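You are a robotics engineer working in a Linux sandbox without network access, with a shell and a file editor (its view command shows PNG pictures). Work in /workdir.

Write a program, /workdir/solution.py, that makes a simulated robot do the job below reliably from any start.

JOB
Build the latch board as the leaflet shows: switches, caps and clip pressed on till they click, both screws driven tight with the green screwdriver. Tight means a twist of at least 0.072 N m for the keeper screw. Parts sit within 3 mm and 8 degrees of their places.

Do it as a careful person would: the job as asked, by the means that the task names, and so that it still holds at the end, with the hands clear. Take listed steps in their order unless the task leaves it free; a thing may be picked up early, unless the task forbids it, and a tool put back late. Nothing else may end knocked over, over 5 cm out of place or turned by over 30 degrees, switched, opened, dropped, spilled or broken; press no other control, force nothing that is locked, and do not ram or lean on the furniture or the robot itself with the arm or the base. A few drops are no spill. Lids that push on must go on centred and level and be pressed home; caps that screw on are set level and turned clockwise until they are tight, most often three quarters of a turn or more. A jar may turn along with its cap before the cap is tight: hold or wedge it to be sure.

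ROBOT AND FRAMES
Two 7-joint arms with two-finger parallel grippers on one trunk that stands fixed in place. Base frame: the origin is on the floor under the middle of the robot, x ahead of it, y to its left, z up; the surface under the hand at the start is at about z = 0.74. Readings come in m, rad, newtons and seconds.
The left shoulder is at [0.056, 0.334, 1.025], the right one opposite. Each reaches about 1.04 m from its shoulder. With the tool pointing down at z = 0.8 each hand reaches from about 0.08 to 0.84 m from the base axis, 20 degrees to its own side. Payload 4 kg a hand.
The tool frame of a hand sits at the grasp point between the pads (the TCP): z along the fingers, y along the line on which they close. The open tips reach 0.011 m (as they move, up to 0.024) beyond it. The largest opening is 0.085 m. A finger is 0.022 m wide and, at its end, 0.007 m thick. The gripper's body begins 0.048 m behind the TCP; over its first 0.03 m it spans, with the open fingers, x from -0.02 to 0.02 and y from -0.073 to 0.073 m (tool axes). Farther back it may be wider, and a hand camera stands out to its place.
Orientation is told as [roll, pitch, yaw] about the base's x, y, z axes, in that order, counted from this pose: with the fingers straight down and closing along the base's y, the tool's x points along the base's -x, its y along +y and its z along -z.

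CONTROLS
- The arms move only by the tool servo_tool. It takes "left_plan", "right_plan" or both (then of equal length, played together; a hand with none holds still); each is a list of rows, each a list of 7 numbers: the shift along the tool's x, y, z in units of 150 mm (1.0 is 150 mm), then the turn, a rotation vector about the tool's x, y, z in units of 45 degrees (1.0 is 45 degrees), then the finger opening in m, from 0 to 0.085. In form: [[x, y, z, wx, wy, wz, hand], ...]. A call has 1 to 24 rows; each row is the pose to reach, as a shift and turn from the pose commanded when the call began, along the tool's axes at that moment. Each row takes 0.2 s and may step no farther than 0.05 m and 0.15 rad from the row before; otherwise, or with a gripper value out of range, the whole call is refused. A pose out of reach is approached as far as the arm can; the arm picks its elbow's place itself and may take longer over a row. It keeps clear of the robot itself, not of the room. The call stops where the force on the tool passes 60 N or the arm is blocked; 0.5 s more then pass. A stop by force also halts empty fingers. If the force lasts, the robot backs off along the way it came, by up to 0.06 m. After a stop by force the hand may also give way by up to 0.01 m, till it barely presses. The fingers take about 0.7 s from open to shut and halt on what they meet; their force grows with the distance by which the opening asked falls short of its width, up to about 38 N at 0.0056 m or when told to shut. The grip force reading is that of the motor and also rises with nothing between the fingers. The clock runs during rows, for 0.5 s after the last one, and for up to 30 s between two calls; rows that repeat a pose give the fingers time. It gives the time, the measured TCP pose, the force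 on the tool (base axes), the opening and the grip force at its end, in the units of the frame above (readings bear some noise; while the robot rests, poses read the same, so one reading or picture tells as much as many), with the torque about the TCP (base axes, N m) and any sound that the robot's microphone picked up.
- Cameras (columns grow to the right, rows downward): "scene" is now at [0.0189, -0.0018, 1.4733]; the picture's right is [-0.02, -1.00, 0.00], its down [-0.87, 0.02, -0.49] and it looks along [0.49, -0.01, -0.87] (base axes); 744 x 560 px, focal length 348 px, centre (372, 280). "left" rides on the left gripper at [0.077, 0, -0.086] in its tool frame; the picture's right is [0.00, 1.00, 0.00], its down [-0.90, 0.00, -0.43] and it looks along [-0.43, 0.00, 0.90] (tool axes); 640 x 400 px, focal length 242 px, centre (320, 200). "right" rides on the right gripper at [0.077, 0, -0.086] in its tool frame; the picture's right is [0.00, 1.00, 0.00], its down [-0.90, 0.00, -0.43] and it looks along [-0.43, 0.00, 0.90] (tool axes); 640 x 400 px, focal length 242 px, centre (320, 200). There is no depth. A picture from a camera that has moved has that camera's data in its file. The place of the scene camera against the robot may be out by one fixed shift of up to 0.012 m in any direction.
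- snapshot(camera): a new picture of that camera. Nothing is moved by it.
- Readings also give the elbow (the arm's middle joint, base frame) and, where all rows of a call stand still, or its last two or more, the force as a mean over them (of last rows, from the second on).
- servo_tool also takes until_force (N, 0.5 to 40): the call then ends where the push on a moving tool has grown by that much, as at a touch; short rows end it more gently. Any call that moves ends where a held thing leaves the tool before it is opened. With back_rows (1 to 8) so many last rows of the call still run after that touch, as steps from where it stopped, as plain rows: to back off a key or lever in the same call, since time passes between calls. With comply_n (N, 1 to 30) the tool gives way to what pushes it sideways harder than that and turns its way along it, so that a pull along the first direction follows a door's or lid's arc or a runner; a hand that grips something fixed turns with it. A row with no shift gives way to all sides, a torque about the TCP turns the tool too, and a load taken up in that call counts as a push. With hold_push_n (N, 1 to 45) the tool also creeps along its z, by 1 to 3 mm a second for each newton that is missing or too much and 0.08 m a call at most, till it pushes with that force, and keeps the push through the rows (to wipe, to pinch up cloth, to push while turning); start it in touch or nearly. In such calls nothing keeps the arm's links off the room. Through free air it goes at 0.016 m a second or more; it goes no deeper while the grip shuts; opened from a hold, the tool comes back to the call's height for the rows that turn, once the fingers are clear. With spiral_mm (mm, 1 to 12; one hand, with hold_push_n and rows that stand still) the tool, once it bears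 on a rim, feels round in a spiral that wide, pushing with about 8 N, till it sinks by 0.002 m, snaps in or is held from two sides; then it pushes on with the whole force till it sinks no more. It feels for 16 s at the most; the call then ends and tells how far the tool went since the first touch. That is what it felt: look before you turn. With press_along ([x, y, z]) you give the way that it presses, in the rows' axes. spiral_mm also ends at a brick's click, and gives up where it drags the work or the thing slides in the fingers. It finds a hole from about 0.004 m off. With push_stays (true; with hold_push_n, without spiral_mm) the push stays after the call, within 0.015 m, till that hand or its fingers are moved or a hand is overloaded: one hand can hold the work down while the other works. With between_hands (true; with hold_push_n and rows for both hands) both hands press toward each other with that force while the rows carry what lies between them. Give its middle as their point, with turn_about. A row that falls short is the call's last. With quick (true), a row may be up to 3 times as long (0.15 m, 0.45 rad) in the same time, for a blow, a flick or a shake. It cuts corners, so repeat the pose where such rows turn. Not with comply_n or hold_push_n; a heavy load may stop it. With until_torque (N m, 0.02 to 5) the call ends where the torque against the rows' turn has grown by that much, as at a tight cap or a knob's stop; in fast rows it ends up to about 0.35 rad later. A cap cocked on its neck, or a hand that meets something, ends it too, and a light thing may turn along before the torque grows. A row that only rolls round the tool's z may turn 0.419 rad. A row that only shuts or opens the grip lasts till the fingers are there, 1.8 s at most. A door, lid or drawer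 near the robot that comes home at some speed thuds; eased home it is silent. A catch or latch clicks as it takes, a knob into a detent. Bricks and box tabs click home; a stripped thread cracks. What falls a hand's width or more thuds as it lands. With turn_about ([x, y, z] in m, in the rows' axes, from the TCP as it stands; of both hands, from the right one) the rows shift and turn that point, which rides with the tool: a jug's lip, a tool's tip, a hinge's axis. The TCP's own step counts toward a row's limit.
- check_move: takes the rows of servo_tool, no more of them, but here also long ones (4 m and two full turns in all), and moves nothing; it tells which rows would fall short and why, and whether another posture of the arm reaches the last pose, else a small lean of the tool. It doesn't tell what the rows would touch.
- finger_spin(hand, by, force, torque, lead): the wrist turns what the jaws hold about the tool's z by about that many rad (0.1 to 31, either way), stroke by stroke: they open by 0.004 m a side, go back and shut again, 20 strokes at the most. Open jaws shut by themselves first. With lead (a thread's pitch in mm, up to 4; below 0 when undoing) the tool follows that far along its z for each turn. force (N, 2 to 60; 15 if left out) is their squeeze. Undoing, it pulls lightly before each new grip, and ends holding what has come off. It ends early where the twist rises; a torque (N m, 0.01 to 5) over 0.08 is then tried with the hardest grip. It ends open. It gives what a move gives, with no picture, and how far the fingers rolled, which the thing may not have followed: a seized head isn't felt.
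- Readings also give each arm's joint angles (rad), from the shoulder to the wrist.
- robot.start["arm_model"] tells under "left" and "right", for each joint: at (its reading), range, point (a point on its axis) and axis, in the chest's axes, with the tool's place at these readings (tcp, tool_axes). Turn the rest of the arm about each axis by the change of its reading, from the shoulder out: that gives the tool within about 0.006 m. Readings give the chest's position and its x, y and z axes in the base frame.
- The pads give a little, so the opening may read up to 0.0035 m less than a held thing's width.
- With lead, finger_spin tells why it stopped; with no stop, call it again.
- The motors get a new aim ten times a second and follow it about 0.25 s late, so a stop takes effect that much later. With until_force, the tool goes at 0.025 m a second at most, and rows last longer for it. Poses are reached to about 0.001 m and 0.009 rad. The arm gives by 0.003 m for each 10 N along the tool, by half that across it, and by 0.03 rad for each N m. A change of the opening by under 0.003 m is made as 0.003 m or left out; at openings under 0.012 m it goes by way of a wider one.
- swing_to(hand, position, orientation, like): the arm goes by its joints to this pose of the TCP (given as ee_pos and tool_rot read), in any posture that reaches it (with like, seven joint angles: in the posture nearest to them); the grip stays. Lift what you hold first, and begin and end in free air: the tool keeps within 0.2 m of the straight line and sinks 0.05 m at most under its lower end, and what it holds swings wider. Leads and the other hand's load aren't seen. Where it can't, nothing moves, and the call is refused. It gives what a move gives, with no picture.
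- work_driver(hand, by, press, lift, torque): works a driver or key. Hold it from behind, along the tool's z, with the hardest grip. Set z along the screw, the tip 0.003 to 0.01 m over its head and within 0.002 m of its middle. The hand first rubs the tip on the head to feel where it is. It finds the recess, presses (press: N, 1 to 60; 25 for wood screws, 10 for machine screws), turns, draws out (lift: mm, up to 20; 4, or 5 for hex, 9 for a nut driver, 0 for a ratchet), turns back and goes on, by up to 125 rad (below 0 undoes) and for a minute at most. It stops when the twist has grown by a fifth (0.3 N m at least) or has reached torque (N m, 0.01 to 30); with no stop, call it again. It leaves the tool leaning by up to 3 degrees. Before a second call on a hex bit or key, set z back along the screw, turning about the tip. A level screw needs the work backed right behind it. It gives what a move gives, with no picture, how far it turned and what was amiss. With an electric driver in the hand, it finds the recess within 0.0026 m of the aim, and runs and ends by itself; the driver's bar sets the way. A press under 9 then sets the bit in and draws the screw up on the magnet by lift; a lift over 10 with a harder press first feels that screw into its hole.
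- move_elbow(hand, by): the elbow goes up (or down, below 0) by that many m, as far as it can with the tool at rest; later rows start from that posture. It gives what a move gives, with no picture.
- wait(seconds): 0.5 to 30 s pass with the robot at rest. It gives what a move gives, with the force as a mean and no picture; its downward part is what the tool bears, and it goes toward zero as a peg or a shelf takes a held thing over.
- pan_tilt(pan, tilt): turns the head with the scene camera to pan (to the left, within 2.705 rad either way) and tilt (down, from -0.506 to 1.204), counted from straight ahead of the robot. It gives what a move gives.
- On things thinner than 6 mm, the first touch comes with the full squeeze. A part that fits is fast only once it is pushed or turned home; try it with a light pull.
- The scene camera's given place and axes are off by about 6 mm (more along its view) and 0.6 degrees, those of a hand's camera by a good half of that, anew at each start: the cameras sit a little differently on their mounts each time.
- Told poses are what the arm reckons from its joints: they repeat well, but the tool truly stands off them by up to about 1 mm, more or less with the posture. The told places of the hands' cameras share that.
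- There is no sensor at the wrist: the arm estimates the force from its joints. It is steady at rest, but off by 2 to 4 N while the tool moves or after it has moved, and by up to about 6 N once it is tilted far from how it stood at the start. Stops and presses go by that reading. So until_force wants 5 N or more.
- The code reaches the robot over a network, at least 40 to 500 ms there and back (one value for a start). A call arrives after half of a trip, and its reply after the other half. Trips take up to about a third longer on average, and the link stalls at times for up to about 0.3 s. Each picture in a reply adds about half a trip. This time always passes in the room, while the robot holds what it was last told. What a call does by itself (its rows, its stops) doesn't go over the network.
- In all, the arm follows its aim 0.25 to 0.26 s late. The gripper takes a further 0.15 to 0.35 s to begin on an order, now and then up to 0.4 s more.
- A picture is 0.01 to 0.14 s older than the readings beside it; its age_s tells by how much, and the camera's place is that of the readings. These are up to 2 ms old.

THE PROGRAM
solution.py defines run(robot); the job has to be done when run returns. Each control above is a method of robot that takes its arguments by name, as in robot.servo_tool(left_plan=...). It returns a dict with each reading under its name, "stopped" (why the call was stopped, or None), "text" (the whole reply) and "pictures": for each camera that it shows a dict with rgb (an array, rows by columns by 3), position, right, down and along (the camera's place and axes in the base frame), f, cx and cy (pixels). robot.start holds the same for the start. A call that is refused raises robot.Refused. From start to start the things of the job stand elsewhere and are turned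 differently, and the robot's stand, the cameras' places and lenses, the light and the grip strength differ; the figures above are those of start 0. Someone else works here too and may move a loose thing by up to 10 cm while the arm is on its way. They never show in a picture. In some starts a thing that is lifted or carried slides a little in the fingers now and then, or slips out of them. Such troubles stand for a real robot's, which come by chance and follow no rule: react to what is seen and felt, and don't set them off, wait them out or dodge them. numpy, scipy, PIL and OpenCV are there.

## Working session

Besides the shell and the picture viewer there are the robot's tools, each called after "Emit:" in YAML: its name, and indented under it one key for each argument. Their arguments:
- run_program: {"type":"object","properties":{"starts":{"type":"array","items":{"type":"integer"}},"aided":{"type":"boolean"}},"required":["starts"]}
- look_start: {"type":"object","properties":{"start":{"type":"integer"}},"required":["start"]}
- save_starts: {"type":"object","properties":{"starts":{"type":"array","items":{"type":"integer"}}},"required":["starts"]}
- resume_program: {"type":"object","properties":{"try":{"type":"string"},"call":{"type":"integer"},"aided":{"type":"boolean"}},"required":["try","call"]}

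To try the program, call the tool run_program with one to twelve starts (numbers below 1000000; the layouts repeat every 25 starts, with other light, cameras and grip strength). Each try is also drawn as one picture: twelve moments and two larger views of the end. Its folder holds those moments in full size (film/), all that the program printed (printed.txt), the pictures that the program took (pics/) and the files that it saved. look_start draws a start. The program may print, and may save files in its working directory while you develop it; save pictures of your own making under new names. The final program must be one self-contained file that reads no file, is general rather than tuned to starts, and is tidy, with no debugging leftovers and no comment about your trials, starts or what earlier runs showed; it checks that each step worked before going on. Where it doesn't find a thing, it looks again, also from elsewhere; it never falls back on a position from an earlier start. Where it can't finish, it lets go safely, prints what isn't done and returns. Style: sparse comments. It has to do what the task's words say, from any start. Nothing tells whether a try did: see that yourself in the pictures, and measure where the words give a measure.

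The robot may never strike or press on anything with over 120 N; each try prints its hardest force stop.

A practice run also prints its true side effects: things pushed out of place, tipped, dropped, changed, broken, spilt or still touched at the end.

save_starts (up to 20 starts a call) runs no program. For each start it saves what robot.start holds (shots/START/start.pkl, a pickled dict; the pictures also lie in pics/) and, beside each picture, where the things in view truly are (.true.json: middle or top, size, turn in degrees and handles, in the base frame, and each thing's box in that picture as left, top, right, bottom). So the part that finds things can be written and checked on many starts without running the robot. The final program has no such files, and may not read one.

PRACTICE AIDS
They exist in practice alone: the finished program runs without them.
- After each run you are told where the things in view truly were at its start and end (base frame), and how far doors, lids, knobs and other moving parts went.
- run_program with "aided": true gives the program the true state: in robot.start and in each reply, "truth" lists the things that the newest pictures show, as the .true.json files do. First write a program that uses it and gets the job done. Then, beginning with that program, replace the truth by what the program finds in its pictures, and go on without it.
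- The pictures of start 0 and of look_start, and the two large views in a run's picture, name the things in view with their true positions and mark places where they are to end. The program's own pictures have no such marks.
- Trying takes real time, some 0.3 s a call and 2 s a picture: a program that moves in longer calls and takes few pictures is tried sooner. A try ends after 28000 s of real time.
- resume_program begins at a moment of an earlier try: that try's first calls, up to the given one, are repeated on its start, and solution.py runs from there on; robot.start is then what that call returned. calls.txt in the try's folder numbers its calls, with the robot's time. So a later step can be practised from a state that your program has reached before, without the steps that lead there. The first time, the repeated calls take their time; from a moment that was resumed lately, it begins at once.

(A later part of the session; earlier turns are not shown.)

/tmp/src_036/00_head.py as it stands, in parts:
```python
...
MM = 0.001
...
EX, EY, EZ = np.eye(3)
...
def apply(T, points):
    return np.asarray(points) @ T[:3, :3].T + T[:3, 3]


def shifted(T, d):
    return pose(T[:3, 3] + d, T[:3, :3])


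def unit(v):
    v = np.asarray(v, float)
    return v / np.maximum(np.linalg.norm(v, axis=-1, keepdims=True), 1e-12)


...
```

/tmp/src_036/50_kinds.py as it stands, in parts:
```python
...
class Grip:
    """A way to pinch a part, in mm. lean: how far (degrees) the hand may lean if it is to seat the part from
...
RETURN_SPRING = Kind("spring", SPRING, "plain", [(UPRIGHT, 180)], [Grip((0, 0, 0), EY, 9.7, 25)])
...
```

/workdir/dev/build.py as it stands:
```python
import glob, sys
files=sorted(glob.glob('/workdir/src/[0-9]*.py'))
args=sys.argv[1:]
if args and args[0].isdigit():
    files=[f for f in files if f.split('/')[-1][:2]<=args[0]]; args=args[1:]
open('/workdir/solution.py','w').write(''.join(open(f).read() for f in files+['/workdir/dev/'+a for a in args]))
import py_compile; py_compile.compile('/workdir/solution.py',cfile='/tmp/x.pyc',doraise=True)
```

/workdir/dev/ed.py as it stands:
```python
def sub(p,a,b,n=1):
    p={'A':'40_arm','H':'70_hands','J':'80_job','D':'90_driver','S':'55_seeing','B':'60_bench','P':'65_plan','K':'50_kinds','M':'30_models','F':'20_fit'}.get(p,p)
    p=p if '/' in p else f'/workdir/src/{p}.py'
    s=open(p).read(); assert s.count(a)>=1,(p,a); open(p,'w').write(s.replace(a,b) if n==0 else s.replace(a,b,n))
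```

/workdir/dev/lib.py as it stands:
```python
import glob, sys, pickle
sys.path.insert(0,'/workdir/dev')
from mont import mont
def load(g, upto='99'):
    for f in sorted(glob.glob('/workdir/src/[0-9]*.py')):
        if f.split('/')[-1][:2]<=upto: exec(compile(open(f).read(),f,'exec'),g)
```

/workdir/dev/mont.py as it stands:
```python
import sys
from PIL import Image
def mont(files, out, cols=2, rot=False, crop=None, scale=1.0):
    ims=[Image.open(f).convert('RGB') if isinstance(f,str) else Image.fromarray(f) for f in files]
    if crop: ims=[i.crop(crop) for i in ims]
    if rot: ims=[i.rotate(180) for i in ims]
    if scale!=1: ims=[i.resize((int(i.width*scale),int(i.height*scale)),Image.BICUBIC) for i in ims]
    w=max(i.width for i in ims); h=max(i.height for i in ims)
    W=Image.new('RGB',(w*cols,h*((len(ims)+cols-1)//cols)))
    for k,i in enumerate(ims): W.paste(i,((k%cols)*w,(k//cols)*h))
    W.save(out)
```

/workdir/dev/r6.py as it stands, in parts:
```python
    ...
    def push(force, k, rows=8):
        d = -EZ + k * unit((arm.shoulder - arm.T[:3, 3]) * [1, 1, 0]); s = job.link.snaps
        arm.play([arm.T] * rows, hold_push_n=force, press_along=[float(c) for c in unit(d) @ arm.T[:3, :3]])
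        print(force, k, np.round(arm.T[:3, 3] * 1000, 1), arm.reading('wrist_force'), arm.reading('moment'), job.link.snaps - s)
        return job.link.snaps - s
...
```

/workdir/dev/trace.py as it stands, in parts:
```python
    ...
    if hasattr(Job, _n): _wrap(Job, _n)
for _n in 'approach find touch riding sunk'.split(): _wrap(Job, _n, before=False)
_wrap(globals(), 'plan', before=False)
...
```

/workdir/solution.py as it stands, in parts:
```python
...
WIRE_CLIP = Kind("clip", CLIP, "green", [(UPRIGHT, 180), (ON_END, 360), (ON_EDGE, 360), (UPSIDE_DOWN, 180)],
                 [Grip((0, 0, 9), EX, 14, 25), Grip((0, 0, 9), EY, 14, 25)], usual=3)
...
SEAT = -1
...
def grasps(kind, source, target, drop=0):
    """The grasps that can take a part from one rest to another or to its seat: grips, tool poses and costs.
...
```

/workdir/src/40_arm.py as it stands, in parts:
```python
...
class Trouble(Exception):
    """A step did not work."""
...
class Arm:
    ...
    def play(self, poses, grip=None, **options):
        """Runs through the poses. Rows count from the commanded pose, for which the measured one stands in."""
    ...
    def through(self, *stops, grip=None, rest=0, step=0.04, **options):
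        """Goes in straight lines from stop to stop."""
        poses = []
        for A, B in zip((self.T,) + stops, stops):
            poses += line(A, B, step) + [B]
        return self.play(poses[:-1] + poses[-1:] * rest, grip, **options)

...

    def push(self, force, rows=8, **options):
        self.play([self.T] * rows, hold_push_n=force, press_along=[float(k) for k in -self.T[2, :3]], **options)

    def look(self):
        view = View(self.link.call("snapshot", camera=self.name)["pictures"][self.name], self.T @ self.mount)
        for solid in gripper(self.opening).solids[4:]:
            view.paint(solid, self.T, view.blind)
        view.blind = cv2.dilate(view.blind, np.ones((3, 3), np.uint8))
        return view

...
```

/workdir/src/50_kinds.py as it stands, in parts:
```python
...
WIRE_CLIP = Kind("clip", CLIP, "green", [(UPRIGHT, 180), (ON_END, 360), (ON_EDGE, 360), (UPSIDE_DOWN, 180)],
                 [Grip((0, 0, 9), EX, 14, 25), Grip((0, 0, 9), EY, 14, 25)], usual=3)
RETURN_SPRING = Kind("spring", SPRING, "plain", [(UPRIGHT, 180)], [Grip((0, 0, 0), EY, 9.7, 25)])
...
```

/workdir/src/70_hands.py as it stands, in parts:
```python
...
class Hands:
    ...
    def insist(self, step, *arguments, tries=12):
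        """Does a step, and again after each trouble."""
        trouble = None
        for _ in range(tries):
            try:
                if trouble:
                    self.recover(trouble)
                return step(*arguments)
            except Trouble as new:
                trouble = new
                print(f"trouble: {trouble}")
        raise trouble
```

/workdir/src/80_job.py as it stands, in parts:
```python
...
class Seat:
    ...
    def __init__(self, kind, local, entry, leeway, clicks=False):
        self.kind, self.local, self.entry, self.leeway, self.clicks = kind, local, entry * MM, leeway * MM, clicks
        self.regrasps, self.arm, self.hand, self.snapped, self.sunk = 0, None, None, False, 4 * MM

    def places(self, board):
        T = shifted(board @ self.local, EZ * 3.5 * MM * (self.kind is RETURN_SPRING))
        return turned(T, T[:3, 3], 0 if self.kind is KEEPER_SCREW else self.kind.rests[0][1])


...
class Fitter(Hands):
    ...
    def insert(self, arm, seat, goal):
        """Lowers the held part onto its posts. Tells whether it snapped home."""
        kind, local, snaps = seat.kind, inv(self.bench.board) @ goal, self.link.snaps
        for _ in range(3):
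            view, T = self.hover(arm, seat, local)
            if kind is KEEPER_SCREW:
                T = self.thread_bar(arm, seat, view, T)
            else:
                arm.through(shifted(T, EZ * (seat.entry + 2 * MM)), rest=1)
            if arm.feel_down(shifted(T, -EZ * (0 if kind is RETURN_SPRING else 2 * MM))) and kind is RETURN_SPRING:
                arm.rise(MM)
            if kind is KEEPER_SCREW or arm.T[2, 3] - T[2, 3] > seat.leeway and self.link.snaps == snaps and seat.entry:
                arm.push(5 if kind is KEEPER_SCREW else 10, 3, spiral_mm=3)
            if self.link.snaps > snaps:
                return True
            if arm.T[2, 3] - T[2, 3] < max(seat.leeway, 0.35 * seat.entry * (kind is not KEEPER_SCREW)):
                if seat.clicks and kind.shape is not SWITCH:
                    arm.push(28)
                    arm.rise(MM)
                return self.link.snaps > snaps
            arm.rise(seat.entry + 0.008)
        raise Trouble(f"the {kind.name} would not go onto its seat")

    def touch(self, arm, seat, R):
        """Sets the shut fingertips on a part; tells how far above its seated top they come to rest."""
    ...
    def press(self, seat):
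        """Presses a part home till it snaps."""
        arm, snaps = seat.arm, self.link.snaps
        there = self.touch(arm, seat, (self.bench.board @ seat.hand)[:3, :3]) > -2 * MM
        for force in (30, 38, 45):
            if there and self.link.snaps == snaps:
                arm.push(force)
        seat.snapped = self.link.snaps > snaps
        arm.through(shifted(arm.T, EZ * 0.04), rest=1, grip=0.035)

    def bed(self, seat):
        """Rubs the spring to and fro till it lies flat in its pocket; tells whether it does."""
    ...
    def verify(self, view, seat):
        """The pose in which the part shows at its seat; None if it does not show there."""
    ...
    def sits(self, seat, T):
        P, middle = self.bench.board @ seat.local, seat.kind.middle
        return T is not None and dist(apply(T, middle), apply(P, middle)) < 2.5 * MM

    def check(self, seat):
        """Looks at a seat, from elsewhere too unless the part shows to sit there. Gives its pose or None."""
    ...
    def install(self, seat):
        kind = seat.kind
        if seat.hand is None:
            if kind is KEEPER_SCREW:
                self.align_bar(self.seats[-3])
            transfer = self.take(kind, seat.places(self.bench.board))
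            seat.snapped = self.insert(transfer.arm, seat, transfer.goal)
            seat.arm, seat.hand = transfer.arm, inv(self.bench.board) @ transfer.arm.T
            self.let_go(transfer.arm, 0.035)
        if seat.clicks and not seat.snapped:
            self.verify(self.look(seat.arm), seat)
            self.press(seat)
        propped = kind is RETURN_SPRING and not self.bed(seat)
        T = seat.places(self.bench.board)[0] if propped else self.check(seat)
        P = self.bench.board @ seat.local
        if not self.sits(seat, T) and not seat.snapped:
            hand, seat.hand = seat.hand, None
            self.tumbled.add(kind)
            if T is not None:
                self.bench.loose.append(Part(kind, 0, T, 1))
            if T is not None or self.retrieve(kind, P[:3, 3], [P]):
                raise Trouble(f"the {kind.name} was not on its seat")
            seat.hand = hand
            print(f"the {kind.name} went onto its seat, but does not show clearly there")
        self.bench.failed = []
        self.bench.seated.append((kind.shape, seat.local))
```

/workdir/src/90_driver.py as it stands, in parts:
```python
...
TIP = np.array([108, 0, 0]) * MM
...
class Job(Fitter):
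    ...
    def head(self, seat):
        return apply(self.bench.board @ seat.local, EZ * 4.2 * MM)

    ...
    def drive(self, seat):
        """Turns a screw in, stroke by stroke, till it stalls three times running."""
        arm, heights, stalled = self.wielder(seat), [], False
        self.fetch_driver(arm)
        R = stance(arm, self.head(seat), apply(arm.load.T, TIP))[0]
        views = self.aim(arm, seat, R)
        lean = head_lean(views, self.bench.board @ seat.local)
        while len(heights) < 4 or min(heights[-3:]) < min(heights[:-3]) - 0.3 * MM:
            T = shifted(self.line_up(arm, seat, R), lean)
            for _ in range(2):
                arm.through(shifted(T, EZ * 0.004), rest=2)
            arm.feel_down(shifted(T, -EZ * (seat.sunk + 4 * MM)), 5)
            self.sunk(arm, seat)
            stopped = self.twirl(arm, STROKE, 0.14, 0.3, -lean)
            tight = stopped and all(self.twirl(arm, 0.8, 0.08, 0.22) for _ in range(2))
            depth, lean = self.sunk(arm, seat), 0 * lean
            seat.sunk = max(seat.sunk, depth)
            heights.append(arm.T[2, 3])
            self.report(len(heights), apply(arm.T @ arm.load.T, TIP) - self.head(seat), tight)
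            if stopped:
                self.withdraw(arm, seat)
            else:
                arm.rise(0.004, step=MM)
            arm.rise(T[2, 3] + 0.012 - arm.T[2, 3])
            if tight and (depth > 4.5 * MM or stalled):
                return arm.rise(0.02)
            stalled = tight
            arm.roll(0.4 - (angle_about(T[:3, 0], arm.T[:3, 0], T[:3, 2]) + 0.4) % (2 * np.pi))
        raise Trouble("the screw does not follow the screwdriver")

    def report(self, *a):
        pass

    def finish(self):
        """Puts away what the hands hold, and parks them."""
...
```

```bash
cd /workdir; cat dev/ed.py; cat > /tmp/e1.py <<'E'
import sys; sys.path.insert(0,'dev')
from ed import sub
sub('A','''    def push(self, force, rows=8, **options):
        self.play([self.T] * rows, hold_push_n=force, press_along=[float(k) for k in -self.T[2, :3]], **options)
''','''    def push(self, force, rows=8, way=-EZ, **options):
        self.play([self.T] * rows, hold_push_n=force, press_along=[float(k) for k in way @ self.T[:3, :3]], **options)

    def push_straight(self, force):
        """The arm gives outward as it bears down, so it aims a little toward its shoulder."""
        self.push(force, way=unit(0.33 * unit((self.shoulder - self.T[:3, 3]) * [1, 1, 0]) - EZ))
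''')
sub('K','''[Grip((0, 0, 9), EX, 14, 25), Grip((0, 0, 9), EY, 14, 25)], usual=3)''','''[Grip((0, 0, 9), EX, 14, 25), Grip((0, 0, 9), EY, 14)], usual=3)''')
sub('J','''                    arm.push(28)
''','''                    arm.push_straight(30)
''')
sub('J','''        """Presses a part home till it snaps."""
        arm, snaps = seat.arm, self.link.snaps
        there = self.touch(arm, seat, (self.bench.board @ seat.hand)[:3, :3]) > -2 * MM
        for force in (30, 38, 45):
            if there and self.link.snaps == snaps:
                arm.push(force)
        seat.snapped = self.link.snaps > snaps
        arm.through(shifted(arm.T, EZ * 0.04), rest=1, grip=0.035)
''','''        """Presses a part home till it snaps; tells whether it no longer stands proud."""
        arm, snaps = seat.arm, self.link.snaps
        for forces in ((30, 38, 45), (45,), (45,)):
            self.verify(self.look(arm), seat)
            high = self.touch(arm, seat, (self.bench.board @ seat.hand)[:3, :3])
            for force in forces:
                if high > -2 * MM and self.link.snaps == snaps:
                    arm.push_straight(force)
            seat.snapped = self.link.snaps > snaps
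            arm.through(shifted(arm.T, EZ * 0.04), rest=1, grip=0.035)
            if seat.snapped or high < 0.4 * MM:
                return True
        return False
''')
sub('J','''        if seat.clicks and not seat.snapped:
            self.verify(self.look(seat.arm), seat)
            self.press(seat)
        propped = kind is RETURN_SPRING and not self.bed(seat)
        T = seat.places(self.bench.board)[0] if propped else self.check(seat)
        P = self.bench.board @ seat.local
        if not self.sits(seat, T) and not seat.snapped:
''','''        proud = seat.clicks and not seat.snapped and not self.press(seat)
        propped = kind is RETURN_SPRING and not self.bed(seat)
        T = seat.places(self.bench.board)[0] if propped else self.check(seat)
        P = self.bench.board @ seat.local
        if proud or not (seat.snapped or self.sits(seat, T)):
''')
sub('J','None, None, False, 4 * MM','None, None, False, 4.5 * MM')
sub('D','depth > 4.5 * MM or stalled','depth > 6.5 * MM or stalled')
sub('D','''            self.report(len(heights), apply(arm.T @ arm.load.T, TIP) - self.head(seat), tight)
''','')
sub('D','''    def report(self, *a):
        pass

''','')
sub('H','''            except Trouble as new:
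                trouble = new
                print(f"trouble: {trouble}")
        raise trouble''','''            except Exception as new:  # a misread picture may also end in a numerical error
                trouble = new
                print(f"trouble: {trouble}")
        raise Trouble(trouble)''')
E
python /tmp/e1.py; cat src/65_plan.py
```

```text
def sub(p,a,b,n=1):
    p={'A':'40_arm','H':'70_hands','J':'80_job','D':'90_driver','S':'55_seeing','B':'60_bench','P':'65_plan','K':'50_kinds','M':'30_models','F':'20_fit'}.get(p,p)
    p=p if '/' in p else f'/workdir/src/{p}.py'
    s=open(p).read(); assert s.count(a)>=1,(p,a); open(p,'w').write(s.replace(a,b) if n==0 else s.replace(a,b,n))


# ---------------------------------------------------------------- choosing grasps

CLEAR = 0.8 * MM
RELEASE = 6 * MM
SEAT = -1
RELAY_COST = 3.0


@functools.lru_cache(None)
def faces(kind, grip):
    """Points (from the grip's own) where both pads can bear, and points where the part is too wide for them."""
    grid = (np.indices((41, 41)).reshape(2, -1).T - 20) * MM @ np.array([e for e in (EX, EY, EZ) if not e @ grip.axis])

    def inside(reach):
        return [kind.shape.depth(grip.point + grid + s * reach * grip.axis) > 0 for s in (1, -1)]
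    return grid[np.all(inside(grip.width / 2 - 0.6 * MM), 0)], grid[np.any(inside(grip.width / 2 + MM), 0)]


def bite(kind, grip, R, floors):
    """The tool's pose on the part with the most pad on it and the tips clear of the floors, and that area."""
    x, z, side = R[:, 0], R[:, 2], np.arange(-8, 8.1, 0.5) * MM
    deep = np.min([(apply(F, grip.point)[2] - CLEAR - PAD * abs(F[2, :3] @ x) - side * (F[2, :3] @ x)) / -(F[2, :3] @ z)
                   for F in floors] + [np.full(len(side), 0.012)], 0)
    bearing, wide = (np.minimum(PAD - np.abs(points @ x + side[:, None]), deep[:, None] - points @ z)
                     for points in faces(kind, grip))
    area = np.clip(bearing / (3 * MM), 0, 1).sum(1) * np.all(wide < -1.5 * MM, 1)
    k = np.argmax(area * (1 - 15 * np.abs(side)))
    return pose(grip.point - side[k] * x + (deep[k] - tip_depth(grip.width)) * z, R), area[k]


@functools.lru_cache(None)
def grasps(kind, source, target, drop=0):
    """The grasps that can take a part from one rest to another or to its seat: grips, tool poses and costs.

    drop: how many mm above its new rest the part is let go, where the fingers can't get lower.
    """
    standing = pose([0, 0, 4 * MM]) if kind is KEEPER_SCREW else kind.rests[0][0]
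    floors = kind.rests[source][0], standing if target == SEAT else at(0, 0, drop) @ kind.rests[target][0]
    found = []
    for grip, sign, angle in itertools.product(kind.grips, (1, -1), np.arange(0, 360, 5) * DEG):
        y = sign * grip.axis
        z = rot(y * angle) @ (EX if grip.axis is EZ else -EZ)
        leans = np.array([np.arccos(np.clip(-F[2, :3] @ z, -1, 1)) / DEG for F in floors])
        limits = (grip.lean or -1, 80 if kind is KEEPER_SCREW else grip.lean or -1) if target == SEAT else (60, 60)
        R = np.c_[np.cross(y, z), y, z]
        if kind is SCREWDRIVER and target == SEAT and R[0, 0] < 0:
            continue
        if np.all(leans < np.add(limits, 0.1)) and all(abs(F[2, :3] @ y) < 0.01 for F in floors):
            G, area = bite(kind, grip, R, floors)
            share = area / np.count_nonzero(np.abs(faces(kind, grip)[0] @ R[:, 0]) < PAD)
            camera = min(apply(F @ G, gripper(0).solids[3].corners)[:, 2].min() for F in floors)
            if share > (0.25 if drop else 0.12) and (target == SEAT or camera > 3 * MM):
                cost = 0.4 * (leans[0] / 30) ** 2 + 0.6 * (1 - share) + 8 * dist(grip.point, kind.middle) + drop / 4
                found.append((grip, G, cost))
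    if not found and target not in (source, SEAT) and drop < 14:
        return grasps(kind, source, target, drop + 2)
    return [f[0] for f in found], np.reshape([f[1] for f in found], (-1, 4, 4)), np.array([f[2] for f in found])


def above_table(T, opening):
    """The tool's pose, raised if the fingertips would be in the table."""
    return shifted(T, EZ * max(TABLE + CLEAR - apply(T, gripper_skin(round(opening / MM))[0])[:, 2].min(), 0))


def turned(T, about, period):
    """A pose and those that look the same when it is turned about the vertical."""
    return np.array([pose(about, rot(EZ * a)) @ pose(-about) @ T for a in np.arange(0, 359 * DEG, period or 15 * DEG)])


def effort(arms, places, G):
    """What each grasp costs each arm at each place of the part: [place, arm, grasp]."""
    strain = np.stack([arm.strain(places[:, None] @ G) for arm in arms], 1)
    return np.where(strain < 1, 1.2 * strain ** 2, np.inf)


def tipped(T, roll, opening):
    """The tool tipped sideways about its fingertips, for more reach, with the lower finger as high as before."""
    tips = pose([0, 0, tip_depth(opening)])
    return pose(EZ * abs(np.sin(roll)) * (opening / 2 + 0.0065)) @ T @ tips @ turn(EX, roll) @ inv(tips)


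class Transfer:
    """One pick and place: the part goes from `start` to `goal`, where it lies in `rest`. G is the grasp."""

    def __init__(self, arm, grip, G, opening, roll, start, goal, rest):
        self.arm, self.grip, self.G, self.opening, self.roll = arm, grip, G, opening, roll
        self.start, self.goal, self.rest = start, goal, rest

    @property
    def tool(self):
        return tipped(self.start @ self.G, self.roll, self.opening)


def likeness(tools, others):
    """To how many of the other poses each of these is near."""
    return sum(np.exp(-np.sum(((tools - T) * [4, 4, 4, 30]) ** 2, (-1, -2)) / 2) for T in others)


def plan(bench, arms, part, seats, last=None):
    """The first transfer on the easiest way to one of the seats, by way of a free spot if need be.

    last: the arm that has to make the last transfer.
    """
    kind, relief, spot = part.kind, bench.relief(part), bench.free_spot(part.kind, part)
    places = {r: np.array([kind.lying(r, *spot[:2], a) for a in np.arange(0, 360, 15) * DEG]) for r in range(len(kind.rests))}
    places[SEAT] = np.array(seats)
    starts = turned(part.T, part.place, kind.rests[part.rest][1])

    @functools.lru_cache(None)
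    def arrival(source, target):
        grips, G, cost = grasps(kind, source, target)
        cost = effort(arms, places[target], G) + cost
        if target == SEAT:
            cost[:, [last not in (None, arm) for arm in arms]] = np.inf
            if kind is KEEPER_SCREW:  # from beyond the bar's end, where the hand stays clear of the bar
                inward = unit(apply(bench.board, BAR_SEAT[:3, 3]) - seats[0][:3, 3])
                cost += np.where((places[SEAT][:, None, None] @ G)[..., :3, 2] @ inward > 0.6, 0, np.inf)
            for p, g in np.argwhere(np.isfinite(cost).any(1)):
                if relief.room(places[SEAT][p] @ G[g], grips[g].width + RELEASE) < -0.6 * MM:
                    cost[p, :, g] = np.inf
        return cost
    pairs = [(a, b) for a in places for b in places if a != SEAT and (b != SEAT or a == 0) and len(grasps(kind, a, b)[0])]
    steps = {(a, b): (effort(arms, places[a], grasps(kind, a, b)[1])[:, None] + arrival(a, b)).min((2, 3)) for a, b in pairs}
    left = {r: np.full(len(places[r]), 0 if r == SEAT else np.inf) for r in places}
    for a, b in pairs * 4:
        left[a] = np.minimum(left[a], RELAY_COST + (steps[a, b] + left[b]).min(1))
    options = []
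    for target, roll in itertools.product([b for a, b in pairs if a == part.rest], (0, 6, -6, 12, -12)):
        if not roll or target == part.rest and kind not in SHINY:
            onward = arrival(part.rest, target) + left[target][:, None, None]
            G = tipped(grasps(kind, part.rest, target)[1], roll * DEG, 0)
            first = effort(arms, starts, G) + onward.min(0) + abs(roll) / 6
            first += 1.5 * likeness(starts[:, None, None] @ G, bench.failed)
            options += [(first[s, k, g] + extra, target, roll * DEG, s, k, g, gap * MM, onward[:, k, g])
                        for s, k, g in np.argwhere(np.isfinite(first))
                        for gap, extra in ((12, abs(roll)), (8, 0.3), (5, 1))]
    for cost, target, roll, s, k, g, gap, onward in sorted(options, key=lambda o: o[0]):
        grip, G = (v[g] for v in grasps(kind, part.rest, target)[:2])
        transfer = Transfer(arms[k], grip, G, grip.width + gap, roll, starts[s], None, target)
        if min(relief.room(transfer.tool, grip.width + w) for w in (gap, 0)) > -MM:
            for p in np.argsort(onward)[:4]:
                T = above_table(places[target][p] @ G, grip.width)
                if np.isfinite(onward[p]) and relief.room(T, grip.width + RELEASE) > -0.6 * MM:
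                    transfer.goal = places[target][p]
                    return transfer
    return None


def plan_shove(bench, arms, part, seats):
    """A stroke of the shut fingers that frees a hemmed-in part or topples one that stands: the arm and its poses."""
    relief, corners = bench.relief(part), apply(part.T, part.kind.shape.points)
    size = np.ptp(apply(part.kind.rests[part.rest][0], part.kind.shape.corners), axis=0)
    stands = part.rest > 0 and size[2] > 1.4 * size[:2].min()
    floor = apply(part.T, part.kind.shape.solids[0].corners)[:, 2].max() - 3 * MM if stands else TABLE
    tips = np.vstack([gripper(0).solids[k].rings[-1] for k in (5, 9)])
    options = []
    for heading, length in itertools.product(np.arange(0, 360, 15) * DEG, (0.025, 0.045)):
        way = rot(EZ * heading) @ EX
        under = [np.mean(relief.fine[relief.index(corners + d * way)] > TABLE + MM) for d in np.arange(0, length + 0.011, 0.005)]
        if under[-1] > 0 or np.diff(under).max() > 0.02 or stands and way @ part.T[:3, 2] > abs(part.T[2, 2]) - 0.98:
            continue
        behind = part.place + way * (((corners - part.place) @ way).min() - 3 * MM)
        for arm, quarter, pitch in itertools.product(arms, range(4), (0, -15, 15, -30, 30)):
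            R = facing(heading + quarter * np.pi / 2, pitch * DEG)
            ends = tips @ R.T
            low = ends[ends[:, 2] < ends[:, 2].min() + 4 * MM]
            start = pose(behind - low.mean(0) - way * ((low - low.mean(0)) @ way).max(), R)
            if arm.strain(start) < 0.9:
                poses = [shifted(start, d * way) for d in np.arange(0, length + 0.004, 0.005)]
                poses = [shifted(T, EZ * max(MM - relief.room(T, 0), floor - T[2, 3] - ends[:, 2].min())) for T in poses]
                poses[0][2, 3] = max(T[2, 3] for T in poses[:2])
                hold = corners[:, 2].max() - max(T[2, 3] for T in poses) - ends[:, 2].min()
                if hold > 1.5 * MM:
                    options.append((-min(hold, 0.006) / 0.003 + 20 * length + abs(pitch) / 60, heading, length, arm, poses))
    tried = set()
    for _, heading, length, arm, poses in sorted(options, key=lambda o: o[0]):
        if (heading, length) not in tried:
            tried.add((heading, length))
            T, part.T = part.T, shifted(part.T, rot(EZ * heading) @ EX * length)
            if stands or plan(bench, arms, part, seats):
                return arm, poses
            part.T = T
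    return None


def plan_pinch(bench, arms, kind, P):
    """A pinch across a part in any pose, with nothing else between the fingers: the arm, its pose and its opening."""
    points, middle = apply(P, kind.skin), apply(P, kind.skin.mean(0))
    relief, options = bench.relief(clutter=False), []
    slides = np.array([0, -6, 6, -10, 10, -14, 14] if kind.radius < 0.05 else [0, -12, 12, -24, 24, -36, 36]) * MM
    heading = P[:3, np.argmin(np.abs(P[2, :2]) + [0, 0.5])]
    for yaw, pitch, slide in itertools.product(range(0, 360, 15), (0, -20, 20, -40, 40), slides):
        R = facing(np.arctan2(heading[1], heading[0]) + yaw * DEG, pitch * DEG)
        local = (points - middle) @ R
        local = local[np.abs(local[:, 0] - slide) < PAD + MM]
        if len(local) < 8 or np.ptp(local[:, 1]) > 0.045:
            continue
        low, high = local[:, 1].min(), local[:, 1].max()
        width, sides = high - low, (local[local[:, 1] < low + MM], local[local[:, 1] > high - MM])
        T = pose(middle + R @ [slide, (low + high) / 2, max(s[:, 2].mean() for s in sides) + 6 * MM - tip_depth(width)], R)
        arm = min(arms, key=lambda a: a.strain(T))
        if arm.strain(T) > 0.9:
            continue
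        skew = max(max(a[:, k].min() - b[:, k].max() for a, b in (sides, sides[::-1]) for k in (0, 2)), 0) / width
        cost = 30 * width + 3 * skew + abs(slide / slides[-1]) / 2 + abs(pitch) / 50 + arm.strain(T) / 2
        shut = min(relief.room(T, opening) for opening in np.linspace(width, 0.4 * width, 4))
        for gap, extra in ((10, 0), (6, 0.2), (3, 0.6)):
            G = shifted(T, EZ * max(CLEAR - min(shut, relief.room(T, width + gap * MM)), 0))
            pads = [apply(inv(G), middle + s @ R.T) for s in sides]
            held = min(np.minimum(tip_depth(width) - p[:, 2], PAD - np.abs(p[:, 0])).max() for p in pads)
            if held > MM and skew < 0.6:
                cost_here = cost + extra + 4 * MM / min(held, 6 * MM) + 1.5 * likeness(G, bench.failed)
                options.append((cost_here, arm, G, width + gap * MM))
    return min(options, key=lambda o: o[0])[1:] if options else None
```

```bash
cd /workdir; sed -i "s/^for _n in 'approach find touch riding sunk'/for _n in 'approach find touch riding sunk twirl'/" dev/trace.py; python dev/build.py trace.py; python -m pyflakes solution.py 2>/dev/null | head; python - <<'E'
import sys; sys.path.insert(0,'/workdir/dev')
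from lib import *; load(globals())
for a in range(4):
    print(a,[len(grasps(WIRE_CLIP,a,b)[0]) for b in (0,1,2,3)], len(grasps(WIRE_CLIP,0,SEAT)[0]))
E
```

```text
0 [88, 8, 8, 0] 22
1 [8, 44, 0, 8] 22
2 [8, 0, 44, 8] 22
3 [0, 8, 8, 88] 22
```

Emit:
run_program:
  starts: [18,19,20,21,22,23,24,37]

```text
start 18: the program ran to its end; ended at 1675 s after 688 calls; force stops 0; side effects: none; picture: runs/041_start18/film.png
truly, at the start (base frame, m): cam lever middle [0.263, 0.022, 0.744], turned 61.0 degrees; cam lever middle [0.629, 0.119, 0.744], turned -39.0 degrees; latch slide middle [0.386, -0.059, 0.744], turned 102.0 degrees; return spring middle [0.732, -0.14, 0.745], turned -58.0 degrees; keeper bar middle [0.72, -0.284, 0.744], turned 79.0 degrees; black microswitch middle [0.582, 0.054, 0.745], turned 122.0 degrees; red microswitch middle [0.473, 0.171, 0.745], turned -152.0 degrees; grey microswitch middle [0.467, -0.06, 0.745], turned -58.0 degrees; push cap middle [0.713, 0.167, 0.745], turned 161.0 degrees; push cap middle [0.69, -0.065, 0.745], turned -91.0 degrees; push cap middle [0.375, -0.154, 0.745], turned -102.0 degrees; push cap middle [0.502, -0.223, 0.745], turned 44.0 degrees; wire clip middle [0.456, -0.139, 0.747], turned -158.0 degrees; keeper screw middle [0.608, -0.408, 0.743], turned -138.0 degrees; keeper screw middle [0.649, -0.349, 0.743], turned 138.0 degrees; screw rest middle [0.555, -0.345, 0.749], turned -90.0 degrees
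truly, at the end (base frame, m): cam lever middle [0.596, -0.141, 0.754], turned -91.0 degrees; cam lever middle [0.596, -0.081, 0.754], turned -89.0 degrees; latch slide middle [0.553, -0.13, 0.754], turned -90.0 degrees; return spring middle [0.562, -0.213, 0.755], turned -90.0 degrees; keeper bar middle [0.622, -0.129, 0.765], turned 91.0 degrees; black microswitch middle [0.621, -0.075, 0.755], turned -90.0 degrees; red microswitch middle [0.621, -0.133, 0.755], turned -90.0 degrees; grey microswitch middle [0.621, -0.191, 0.755], turned -90.0 degrees; wire clip middle [0.592, -0.201, 0.759], turned 89.0 degrees; seven keycap middle [0.495, 0.4, 0.746], turned -101.0 degrees; start keycap middle [0.495, 0.342, 0.746], turned -94.0 degrees; four keycap middle [0.553, 0.4, 0.746], turned -80.0 degrees; two keycap middle [0.495, 0.284, 0.746], turned -87.0 degrees; screw rest middle [0.555, -0.345, 0.749], turned -90.0 degrees; nine keycap middle [0.553, 0.342, 0.746], turned -96.0 degrees; zero keycap middle [0.553, 0.284, 0.746], turned -89.0 degrees
trouble: the cap slipped out
trouble: the screwdriver does not show where the hand should hold it
trouble: the screwdriver does not show where the hand should hold it
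trouble: the screwdriver does not show where the hand should hold it
trouble: the screwdriver slipped out
trouble: the screwdriver slid off the screw
trouble: the screwdriver slid off the screw
trouble: the screwdriver slid off the screw
trouble: the screwdriver slid off the screw
trouble: the screwdriver slid off the screw
trouble: the screwdriver slid off the screw
trouble: the screwdriver sat askew in the hand
trouble: the screwdriver slipped out
not done: drive a screw tight, drive a screw tight, put the screwdriver back, see that the board lies flat

start 19: the program ran to its end; ended at 1485 s after 691 calls; force stops 0; side effects: none; picture: runs/041_start19/film.png
truly, at the start (base frame, m): cam lever middle [0.506, -0.037, 0.744], turned 14.0 degrees; cam lever middle [0.704, 0.157, 0.744], turned 127.0 degrees; latch slide middle [0.812, 0.238, 0.744], turned 142.0 degrees; return spring middle [0.622, -0.321, 0.745], turned 33.0 degrees; keeper bar middle [0.826, -0.156, 0.744], turned 83.0 degrees; black microswitch middle [0.802, 0.045, 0.745], turned -148.0 degrees; red microswitch middle [0.666, 0.096, 0.745], turned -88.0 degrees; grey microswitch middle [0.461, 0.219, 0.745], turned 42.0 degrees; push cap middle [0.546, 0.096, 0.745], turned 10.0 degrees; push cap middle [0.571, 0.032, 0.745], turned 156.0 degrees; push cap middle [0.77, 0.126, 0.745], turned -28.0 degrees; push cap middle [0.583, 0.138, 0.745], turned 6.0 degrees; wire clip middle [0.703, -0.287, 0.747], turned 65.0 degrees; keeper screw middle [0.794, -0.361, 0.743], turned -45.0 degrees; keeper screw middle [0.599, -0.253, 0.743], turned -10.0 degrees; green screwdriver middle [0.45, -0.238, 0.755], turned 108.0 degrees
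truly, at the end (base frame, m): cam lever middle [0.698, -0.031, 0.754], turned -93.0 degrees; cam lever middle [0.698, -0.091, 0.754], turned -89.0 degrees; latch slide middle [0.655, -0.079, 0.754], turned -90.0 degrees; keeper bar middle [0.724, -0.08, 0.765], turned 90.0 degrees; black microswitch middle [0.722, -0.026, 0.755], turned -90.0 degrees; red microswitch middle [0.722, -0.084, 0.755], turned -90.0 degrees; grey microswitch middle [0.722, -0.142, 0.755], turned -90.0 degrees; push cap middle [0.664, -0.035, 0.765], turned 132.0 degrees; push cap middle [0.694, -0.044, 0.765], turned 101.0 degrees; push cap middle [0.664, -0.115, 0.765], turned 59.0 degrees; wire clip middle [0.694, -0.152, 0.759], turned 89.0 degrees; green screwdriver middle [0.45, -0.238, 0.748], turned 108.0 degrees; seven keycap middle [0.595, 0.45, 0.746], turned -101.0 degrees; start keycap middle [0.595, 0.392, 0.746], turned -94.0 degrees; two keycap middle [0.595, 0.334, 0.746], turned -87.0 degrees; four keycap middle [0.653, 0.45, 0.746], turned -80.0 degrees
trouble: the screwdriver slipped out

start 20: the program ran to its end; ended at 1442 s after 665 calls; force stops 0; side effects: none; picture: runs/041_start20/film.png
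truly, at the start (base frame, m): cam lever middle [0.545, 0.08, 0.744], turned -36.0 degrees; cam lever middle [0.597, 0.248, 0.744], turned 12.0 degrees; latch slide middle [0.489, 0.262, 0.744], turned 77.0 degrees; return spring middle [0.613, -0.196, 0.745], turned -72.0 degrees; keeper bar middle [0.786, -0.039, 0.744], turned -95.0 degrees; black microswitch middle [0.613, 0.187, 0.745], turned -159.0 degrees; red microswitch middle [0.652, 0.366, 0.745], turned 76.0 degrees; grey microswitch middle [0.746, 0.187, 0.745], turned -87.0 degrees; push cap middle [0.674, 0.181, 0.745], turned -48.0 degrees; push cap middle [0.559, -0.059, 0.745], turned -37.0 degrees; push cap middle [0.826, -0.087, 0.745], turned -144.0 degrees; wire clip middle [0.701, 0.262, 0.747], turned 34.0 degrees; keeper screw middle [0.765, -0.159, 0.743], turned 150.0 degrees; keeper screw middle [0.575, 0.025, 0.743], turned 110.0 degrees; green screwdriver middle [0.442, -0.1, 0.755], turned 96.0 degrees; screw rest middle [0.655, -0.195, 0.749], turned -90.0 degrees
truly, at the end (base frame, m): cam lever middle [0.697, 0.068, 0.754], turned -91.0 degrees; cam lever middle [0.697, 0.008, 0.754], turned -90.0 degrees; latch slide middle [0.653, 0.019, 0.754], turned -90.0 degrees; return spring middle [0.662, -0.064, 0.755], turned 90.0 degrees; keeper bar middle [0.723, 0.02, 0.765], turned -90.0 degrees; black microswitch middle [0.721, 0.074, 0.755], turned -90.0 degrees; red microswitch middle [0.722, 0.016, 0.755], turned -90.0 degrees; grey microswitch middle [0.722, -0.042, 0.755], turned -90.0 degrees; push cap middle [0.693, 0.056, 0.765], turned -53.0 degrees; push cap middle [0.663, 0.065, 0.765], turned 94.0 degrees; push cap middle [0.693, -0.004, 0.765], turned -19.0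 degrees; push cap middle [0.663, -0.015, 0.764], turned 168.0 degrees; wire clip middle [0.693, -0.052, 0.759], turned 90.0 degrees; keeper screw middle [0.722, 0.114, 0.763], turned 67.0 degrees; two keycap middle [0.595, 0.434, 0.746], turned -87.0 degrees; start keycap middle [0.595, 0.492, 0.746], turned -94.0 degrees
trouble: the keeper bar slipped out
trouble: the screwdriver slipped out

start 21: the program ran to its end; ended at 5067 s after 1665 calls; force stops 0; side effects: none; picture: runs/041_start21/film.png
truly, at the start (base frame, m): cam lever middle [0.543, 0.29, 0.744], turned 20.0 degrees; cam lever middle [0.543, 0.116, 0.744], turned 3.0 degrees; latch slide middle [0.429, 0.012, 0.744], turned 172.0 degrees; keeper bar middle [0.677, -0.293, 0.744], turned 109.0 degrees; black microswitch middle [0.767, 0.039, 0.745], turned 112.0 degrees; red microswitch middle [0.808, 0.264, 0.745], turned 129.0 degrees; grey microswitch middle [0.653, 0.172, 0.745], turned 172.0 degrees; push cap middle [0.74, -0.127, 0.745], turned -20.0 degrees; push cap middle [0.716, 0.208, 0.745], turned -47.0 degrees; push cap middle [0.536, -0.074, 0.745], turned -49.0 degrees; push cap middle [0.744, -0.094, 0.745], turned -98.0 degrees; wire clip middle [0.513, -0.147, 0.747], turned -141.0 degrees; keeper screw middle [0.462, 0.082, 0.743], turned -168.0 degrees; keeper screw middle [0.527, 0.075, 0.743], turned 11.0 degrees; two keycap middle [0.545, 0.384, 0.746], turned -87.0 degrees; zero keycap middle [0.603, 0.384, 0.746], turned -89.0 degrees
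truly, at the end (base frame, m): cam lever middle [0.647, -0.04, 0.754], turned -88.0 degrees; cam lever middle [0.647, 0.02, 0.754], turned -88.0 degrees; latch slide middle [0.604, -0.03, 0.754], turned -90.0 degrees; return spring middle [0.614, -0.113, 0.755], turned 90.0 degrees; keeper bar middle [0.674, -0.029, 0.765], turned 90.0 degrees; black microswitch middle [0.672, 0.025, 0.755], turned -90.0 degrees; red microswitch middle [0.672, -0.033, 0.755], turned -90.0 degrees; grey microswitch middle [0.672, -0.091, 0.755], turned -90.0 degrees; push cap middle [0.613, -0.064, 0.765], turned 83.0 degrees; push cap middle [0.643, 0.007, 0.765], turned -66.0 degrees; push cap middle [0.643, -0.053, 0.765], turned -22.0 degrees; wire clip middle [0.643, -0.101, 0.759], turned 90.0 degrees; keeper screw middle [0.674, -0.123, 0.768], turned -108.0 degrees; start keycap middle [0.545, 0.442, 0.746], turned -94.0 degrees; seven keycap middle [0.545, 0.5, 0.746], turned -101.0 degrees; two keycap middle [0.545, 0.384, 0.746], turned -87.0 degrees
trouble: the cam lever slid in the fingers
trouble: the clip slipped out
trouble: the screwdriver could not be taken
trouble: the screwdriver could not be taken
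trouble: the screwdriver could not be taken
trouble: the screwdriver could not be taken
trouble: the screwdriver could not be taken
trouble: the screwdriver could not be taken
trouble: the screwdriver could not be taken
trouble: the screwdriver could not be taken
trouble: the screwdriver could not be taken
trouble: the screwdriver could not be taken
trouble: the screwdriver could not be taken
trouble: the screwdriver could not be taken
not done: drive a screw tight, drive a screw tight, put the screwdriver back, see that the board lies flat

start 22: the program ran to its end; ended at 1385 s after 651 calls; force stops 0; side effects: none; picture: runs/041_start22/film.png
truly, at the start (base frame, m): cam lever middle [0.517, 0.236, 0.744], turned 54.0 degrees; cam lever middle [0.403, -0.042, 0.744], turned 68.0 degrees; latch slide middle [0.768, 0.056, 0.744], turned -67.0 degrees; return spring middle [0.731, -0.072, 0.745], turned -153.0 degrees; keeper bar middle [0.554, -0.158, 0.744], turned 88.0 degrees; black microswitch middle [0.495, 0.038, 0.745], turned 98.0 degrees; red microswitch middle [0.718, 0.27, 0.745], turned -24.0 degrees; grey microswitch middle [0.787, -0.072, 0.745], turned -155.0 degrees; push cap middle [0.635, 0.181, 0.745], turned 176.0 degrees; push cap middle [0.447, -0.001, 0.745], turned 139.0 degrees; push cap middle [0.333, -0.001, 0.745], turned -119.0 degrees; push cap middle [0.653, 0.128, 0.745], turned -167.0 degrees; wire clip middle [0.593, 0.265, 0.747], turned 60.0 degrees; keeper screw middle [0.791, -0.183, 0.743], turned -84.0 degrees; two keycap middle [0.545, 0.334, 0.746], turned -87.0 degrees; zero keycap middle [0.603, 0.334, 0.746], turned -89.0 degrees
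truly, at the end (base frame, m): cam lever middle [0.648, -0.092, 0.754], turned -93.0 degrees; cam lever middle [0.647, -0.032, 0.754], turned -93.0 degrees; latch slide middle [0.604, -0.08, 0.754], turned -90.0 degrees; return spring middle [0.63, -0.162, 0.755], turned 105.0 degrees; keeper bar middle [0.673, -0.08, 0.765], turned -90.0 degrees; black microswitch middle [0.672, -0.026, 0.755], turned -90.0 degrees; red microswitch middle [0.672, -0.084, 0.755], turned -90.0 degrees; grey microswitch middle [0.671, -0.142, 0.755], turned -90.0 degrees; push cap middle [0.613, -0.035, 0.765], turned 23.0 degrees; push cap middle [0.643, -0.104, 0.765], turned 120.0 degrees; push cap middle [0.613, -0.115, 0.765], turned 121.0 degrees; push cap middle [0.643, -0.044, 0.765], turned -115.0 degrees; wire clip middle [0.643, -0.152, 0.759], turned 89.0 degrees; keeper screw middle [0.674, 0.014, 0.763], turned 72.0 degrees; seven keycap middle [0.545, 0.45, 0.746], turned -101.0 degrees; start keycap middle [0.545, 0.392, 0.746], turned -94.0 degrees

start 23: the program ran to its end; ended at 1248 s after 605 calls; force stops 0; side effects: none; picture: runs/041_start23/film.png
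truly, at the start (base frame, m): cam lever middle [0.736, 0.174, 0.744], turned 75.0 degrees; cam lever middle [0.551, 0.161, 0.744], turned 91.0 degrees; latch slide middle [0.573, 0.275, 0.744], turned -135.0 degrees; return spring middle [0.537, -0.06, 0.745], turned -39.0 degrees; keeper bar middle [0.649, -0.325, 0.744], turned -88.0 degrees; black microswitch middle [0.486, 0.063, 0.745], turned -105.0 degrees; red microswitch middle [0.654, 0.151, 0.745], turned 92.0 degrees; grey microswitch middle [0.427, -0.029, 0.745], turned 139.0 degrees; push cap middle [0.416, 0.272, 0.745], turned 179.0 degrees; push cap middle [0.749, 0.122, 0.745], turned -3.0 degrees; push cap middle [0.773, -0.006, 0.745], turned 172.0 degrees; push cap middle [0.456, 0.172, 0.745], turned 157.0 degrees; wire clip middle [0.517, -0.142, 0.747], turned 167.0 degrees; keeper screw middle [0.524, -0.001, 0.743], turned 60.0 degrees; keeper screw middle [0.734, -0.232, 0.743], turned -5.0 degrees; two keycap middle [0.545, 0.384, 0.746], turned -87.0 degrees
truly, at the end (base frame, m): cam lever middle [0.647, -0.041, 0.754], turned -89.0 degrees; cam lever middle [0.647, 0.019, 0.754], turned -89.0 degrees; latch slide middle [0.604, -0.029, 0.754], turned -90.0 degrees; return spring middle [0.613, -0.113, 0.755], turned -90.0 degrees; keeper bar middle [0.674, -0.029, 0.765], turned -90.0 degrees; black microswitch middle [0.672, 0.024, 0.755], turned -90.0 degrees; red microswitch middle [0.672, -0.034, 0.755], turned -90.0 degrees; grey microswitch middle [0.671, -0.092, 0.755], turned -91.0 degrees; push cap middle [0.613, -0.064, 0.765], turned 24.0 degrees; push cap middle [0.643, -0.054, 0.765], turned -49.0 degrees; push cap middle [0.643, 0.006, 0.765], turned 110.0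 degrees; push cap middle [0.613, 0.016, 0.765], turned -19.0 degrees; wire clip middle [0.643, -0.102, 0.759], turned 89.0 degrees; keeper screw middle [0.674, 0.064, 0.763], turned 67.0 degrees; start keycap middle [0.545, 0.442, 0.746], turned -94.0 degrees; seven keycap middle [0.545, 0.5, 0.746], turned -101.0 degrees
trouble: the latch slide slid in the fingers

start 24: the program ran to its end; ended at 1636 s after 793 calls; force stops 0; side effects: none; picture: runs/041_start24/film.png
truly, at the start (base frame, m): cam lever middle [0.539, -0.041, 0.744], turned 98.0 degrees; cam lever middle [0.719, 0.15, 0.744], turned 114.0 degrees; latch slide middle [0.452, 0.092, 0.744], turned -101.0 degrees; return spring middle [0.498, 0.016, 0.745], turned 76.0 degrees; keeper bar middle [0.719, -0.098, 0.744], turned 87.0 degrees; black microswitch middle [0.644, 0.265, 0.745], turned 71.0 degrees; red microswitch middle [0.574, 0.218, 0.745], turned -145.0 degrees; grey microswitch middle [0.456, 0.288, 0.745], turned 62.0 degrees; push cap middle [0.744, 0.221, 0.745], turned 153.0 degrees; push cap middle [0.631, 0.169, 0.745], turned 19.0 degrees; push cap middle [0.793, -0.277, 0.745], turned -79.0 degrees; push cap middle [0.553, -0.179, 0.745], turned -94.0 degrees; wire clip middle [0.669, -0.231, 0.747], turned -25.0 degrees; keeper screw middle [0.761, 0.046, 0.743], turned -3.0 degrees; keeper screw middle [0.766, -0.106, 0.743], turned 105.0 degrees; green screwdriver middle [0.474, -0.213, 0.755], turned 77.0 degrees
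truly, at the end (base frame, m): cam lever middle [0.647, -0.041, 0.754], turned -92.0 degrees; cam lever middle [0.648, 0.019, 0.754], turned -91.0 degrees; latch slide middle [0.604, -0.029, 0.754], turned -91.0 degrees; return spring middle [0.612, -0.114, 0.755], turned 90.0 degrees; keeper bar middle [0.674, -0.03, 0.765], turned -90.0 degrees; black microswitch middle [0.672, 0.024, 0.755], turned -90.0 degrees; red microswitch middle [0.672, -0.034, 0.755], turned -90.0 degrees; grey microswitch middle [0.672, -0.092, 0.755], turned -90.0 degrees; push cap middle [0.613, 0.016, 0.765], turned 18.0 degrees; push cap middle [0.643, 0.006, 0.765], turned -161.0 degrees; push cap middle [0.613, -0.064, 0.765], turned 12.0 degrees; push cap middle [0.643, -0.054, 0.765], turned 45.0 degrees; wire clip middle [0.643, -0.102, 0.759], turned 90.0 degrees; keeper screw middle [0.674, 0.064, 0.763], turned 31.0 degrees; start keycap middle [0.545, 0.442, 0.746], turned -94.0 degrees; seven keycap middle [0.545, 0.5, 0.746], turned -101.0 degrees
trouble: the cap slid in the fingers
trouble: the screwdriver slid off the screw
trouble: the screwdriver slipped out
trouble: the screwdriver slid off the screw
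trouble: the screwdriver slipped out

start 37: the program ran to its end; ended at 1257 s after 637 calls; force stops 0; side effects: none; picture: runs/041_start37/film.png
truly, at the start (base frame, m): cam lever middle [0.538, -0.118, 0.744], turned 157.0 degrees; cam lever middle [0.414, 0.042, 0.744], turned 46.0 degrees; latch slide middle [0.563, 0.066, 0.744], turned 93.0 degrees; return spring middle [0.62, -0.035, 0.745], turned -179.0 degrees; keeper bar middle [0.811, -0.226, 0.744], turned -82.0 degrees; black microswitch middle [0.586, 0.209, 0.745], turned 37.0 degrees; red microswitch middle [0.624, 0.106, 0.745], turned 160.0 degrees; grey microswitch middle [0.764, 0.107, 0.745], turned 92.0 degrees; push cap middle [0.592, -0.168, 0.745], turned -81.0 degrees; push cap middle [0.514, -0.24, 0.745], turned 35.0 degrees; push cap middle [0.704, 0.128, 0.745], turned 105.0 degrees; push cap middle [0.708, -0.461, 0.745], turned 53.0 degrees; wire clip middle [0.488, 0.199, 0.747], turned -177.0 degrees; keeper screw middle [0.482, -0.072, 0.743], turned -142.0 degrees; green screwdriver middle [0.581, -0.298, 0.755], turned 81.0 degrees; screw rest middle [0.655, -0.295, 0.749], turned -90.0 degrees
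truly, at the end (base frame, m): cam lever middle [0.697, -0.031, 0.754], turned -89.0 degrees; cam lever middle [0.697, -0.091, 0.754], turned -89.0 degrees; latch slide middle [0.654, -0.079, 0.754], turned -90.0 degrees; keeper bar middle [0.724, -0.08, 0.765], turned 90.0 degrees; black microswitch middle [0.722, -0.025, 0.755], turned -90.0 degrees; red microswitch middle [0.722, -0.083, 0.755], turned -91.0 degrees; grey microswitch middle [0.722, -0.141, 0.755], turned -90.0 degrees; push cap middle [0.693, -0.043, 0.765], turned -167.0 degrees; push cap middle [0.693, -0.103, 0.765], turned 109.0 degrees; push cap middle [0.663, -0.034, 0.765], turned 171.0 degrees; push cap middle [0.663, -0.114, 0.765], turned 11.0 degrees; wire clip middle [0.693, -0.151, 0.759], turned -90.0 degrees; seven keycap middle [0.595, 0.45, 0.746], turned -101.0 degrees; start keycap middle [0.595, 0.392, 0.746], turned -94.0 degrees; green screwdriver middle [0.58, -0.299, 0.755], turned 82.0 degrees; two keycap middle [0.595, 0.334, 0.746], turned -87.0 degrees
trouble: the fingers did not close on the black switch as they should
```

```bash
cd /workdir; ls runs | tail -9; for d in runs/041*; do echo "== $d snaps $(grep -c 'heard: snap' $d/log.txt) strokes $(grep -c '= twirl' $d/log.txt) tight $(grep -c '= twirl True' $d/log.txt)"; grep -E "heard: " $d/log.txt | grep -v "heard: snap" | sed 's/\(^ *[0-9]* *[0-9]*\).*heard/\1 heard/' | cut -c1-120; done
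```

```text
040_start13
041_start18
041_start19
041_start20
041_start21
041_start22
041_start23
041_start24
041_start37
== runs/041_start18 snaps 8 strokes 0 tight 0
== runs/041_start19 snaps 8 strokes 22 tight 6
== runs/041_start20 snaps 8 strokes 22 tight 6
== runs/041_start21 snaps 8 strokes 0 tight 0
== runs/041_start22 snaps 8 strokes 25 tight 9
== runs/041_start23 snaps 8 strokes 22 tight 6
== runs/041_start24 snaps 8 strokes 23 tight 6
== runs/041_start37 snaps 8 strokes 22 tight 6
```

```bash
cd /workdir; awk '/install  <spring/{f=1} f&&/install  <keeper bar/{f=0} f{print}' runs/041_start22/log.txt | cut -c1-220
```

```text
 273    516  install  <spring 84,-30>
 273    516   take  spring ..
 273    516    = find (<spring r0 [730.5 -72. ] yaw30 s0.97>)
 273    516    = plan <T R w10/22 lean5 roll0 st0.3 ->-1 g[-0.   0.  21.4]>
 275    518    = approach <spring r0 [730.3 -72.9] yaw-153 s0.94>
 275    518    pick  <spring r0 [730.3 -72.9] yaw-153 s0.94> <T R w10/22 lean5 roll0 st0.3 ->-1 g[-0.   0.  21.4]>
 277    523     . r 6 {'until_force': 6} [728.5 -73.6 765. ] F [-4.   0.5  2.2] Mz0.24 w20.4 
 279    526   = take <T R w10/22 lean5 roll0 st0.3 ->-1 g[-0.   0.  21.4]>
 279    526   insert  R <spring 84,-30> [ 612.4 -163.6  758.5][  0.1  -0.1 -89.9]
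 281    530    = measure_board (pic281) found 0.714 d[ 0.3  0.1 -0. ] r[ 0.  -0.  -0.1]
 283    534    . r 4 {'until_force': 6} [ 612.7 -162.7  779. ] F [-1.5  0.4 -1. ] Mz0.09 w9.2 
 283    534   = insert False
 285    536   bed  <spring 84,-30>
 288    541     . r 6 {'until_force': 6} [ 613.6 -163.3  786.9] F [-2.3  0.4 -0.6] Mz0.11 w0.0 stopped in row 6 (right hand): FORCE
 288    541    = touch 0.00284
 289    545    . r 17 {'hold_push_n': 7} [ 615.4 -162.1  782.6] F [-2.   1.7  6.7] Mz-0.01 w0.0 
 293    552     . r 6 {'until_force': 6} [ 613.  -162.7  782.9] F [-1.2 -0.4  0.7] Mz0.24 w0.0 
 293    552    = touch -0.00116
 294    553   = bed True
 295    553    = measure_board (pic295) found 0.746 d[-0.3 -0.2 -0.2] r[-0.  0. -0.]
 295    553   = verify pic295 [0. 0. 0.] r[0. 0. 0.]
```

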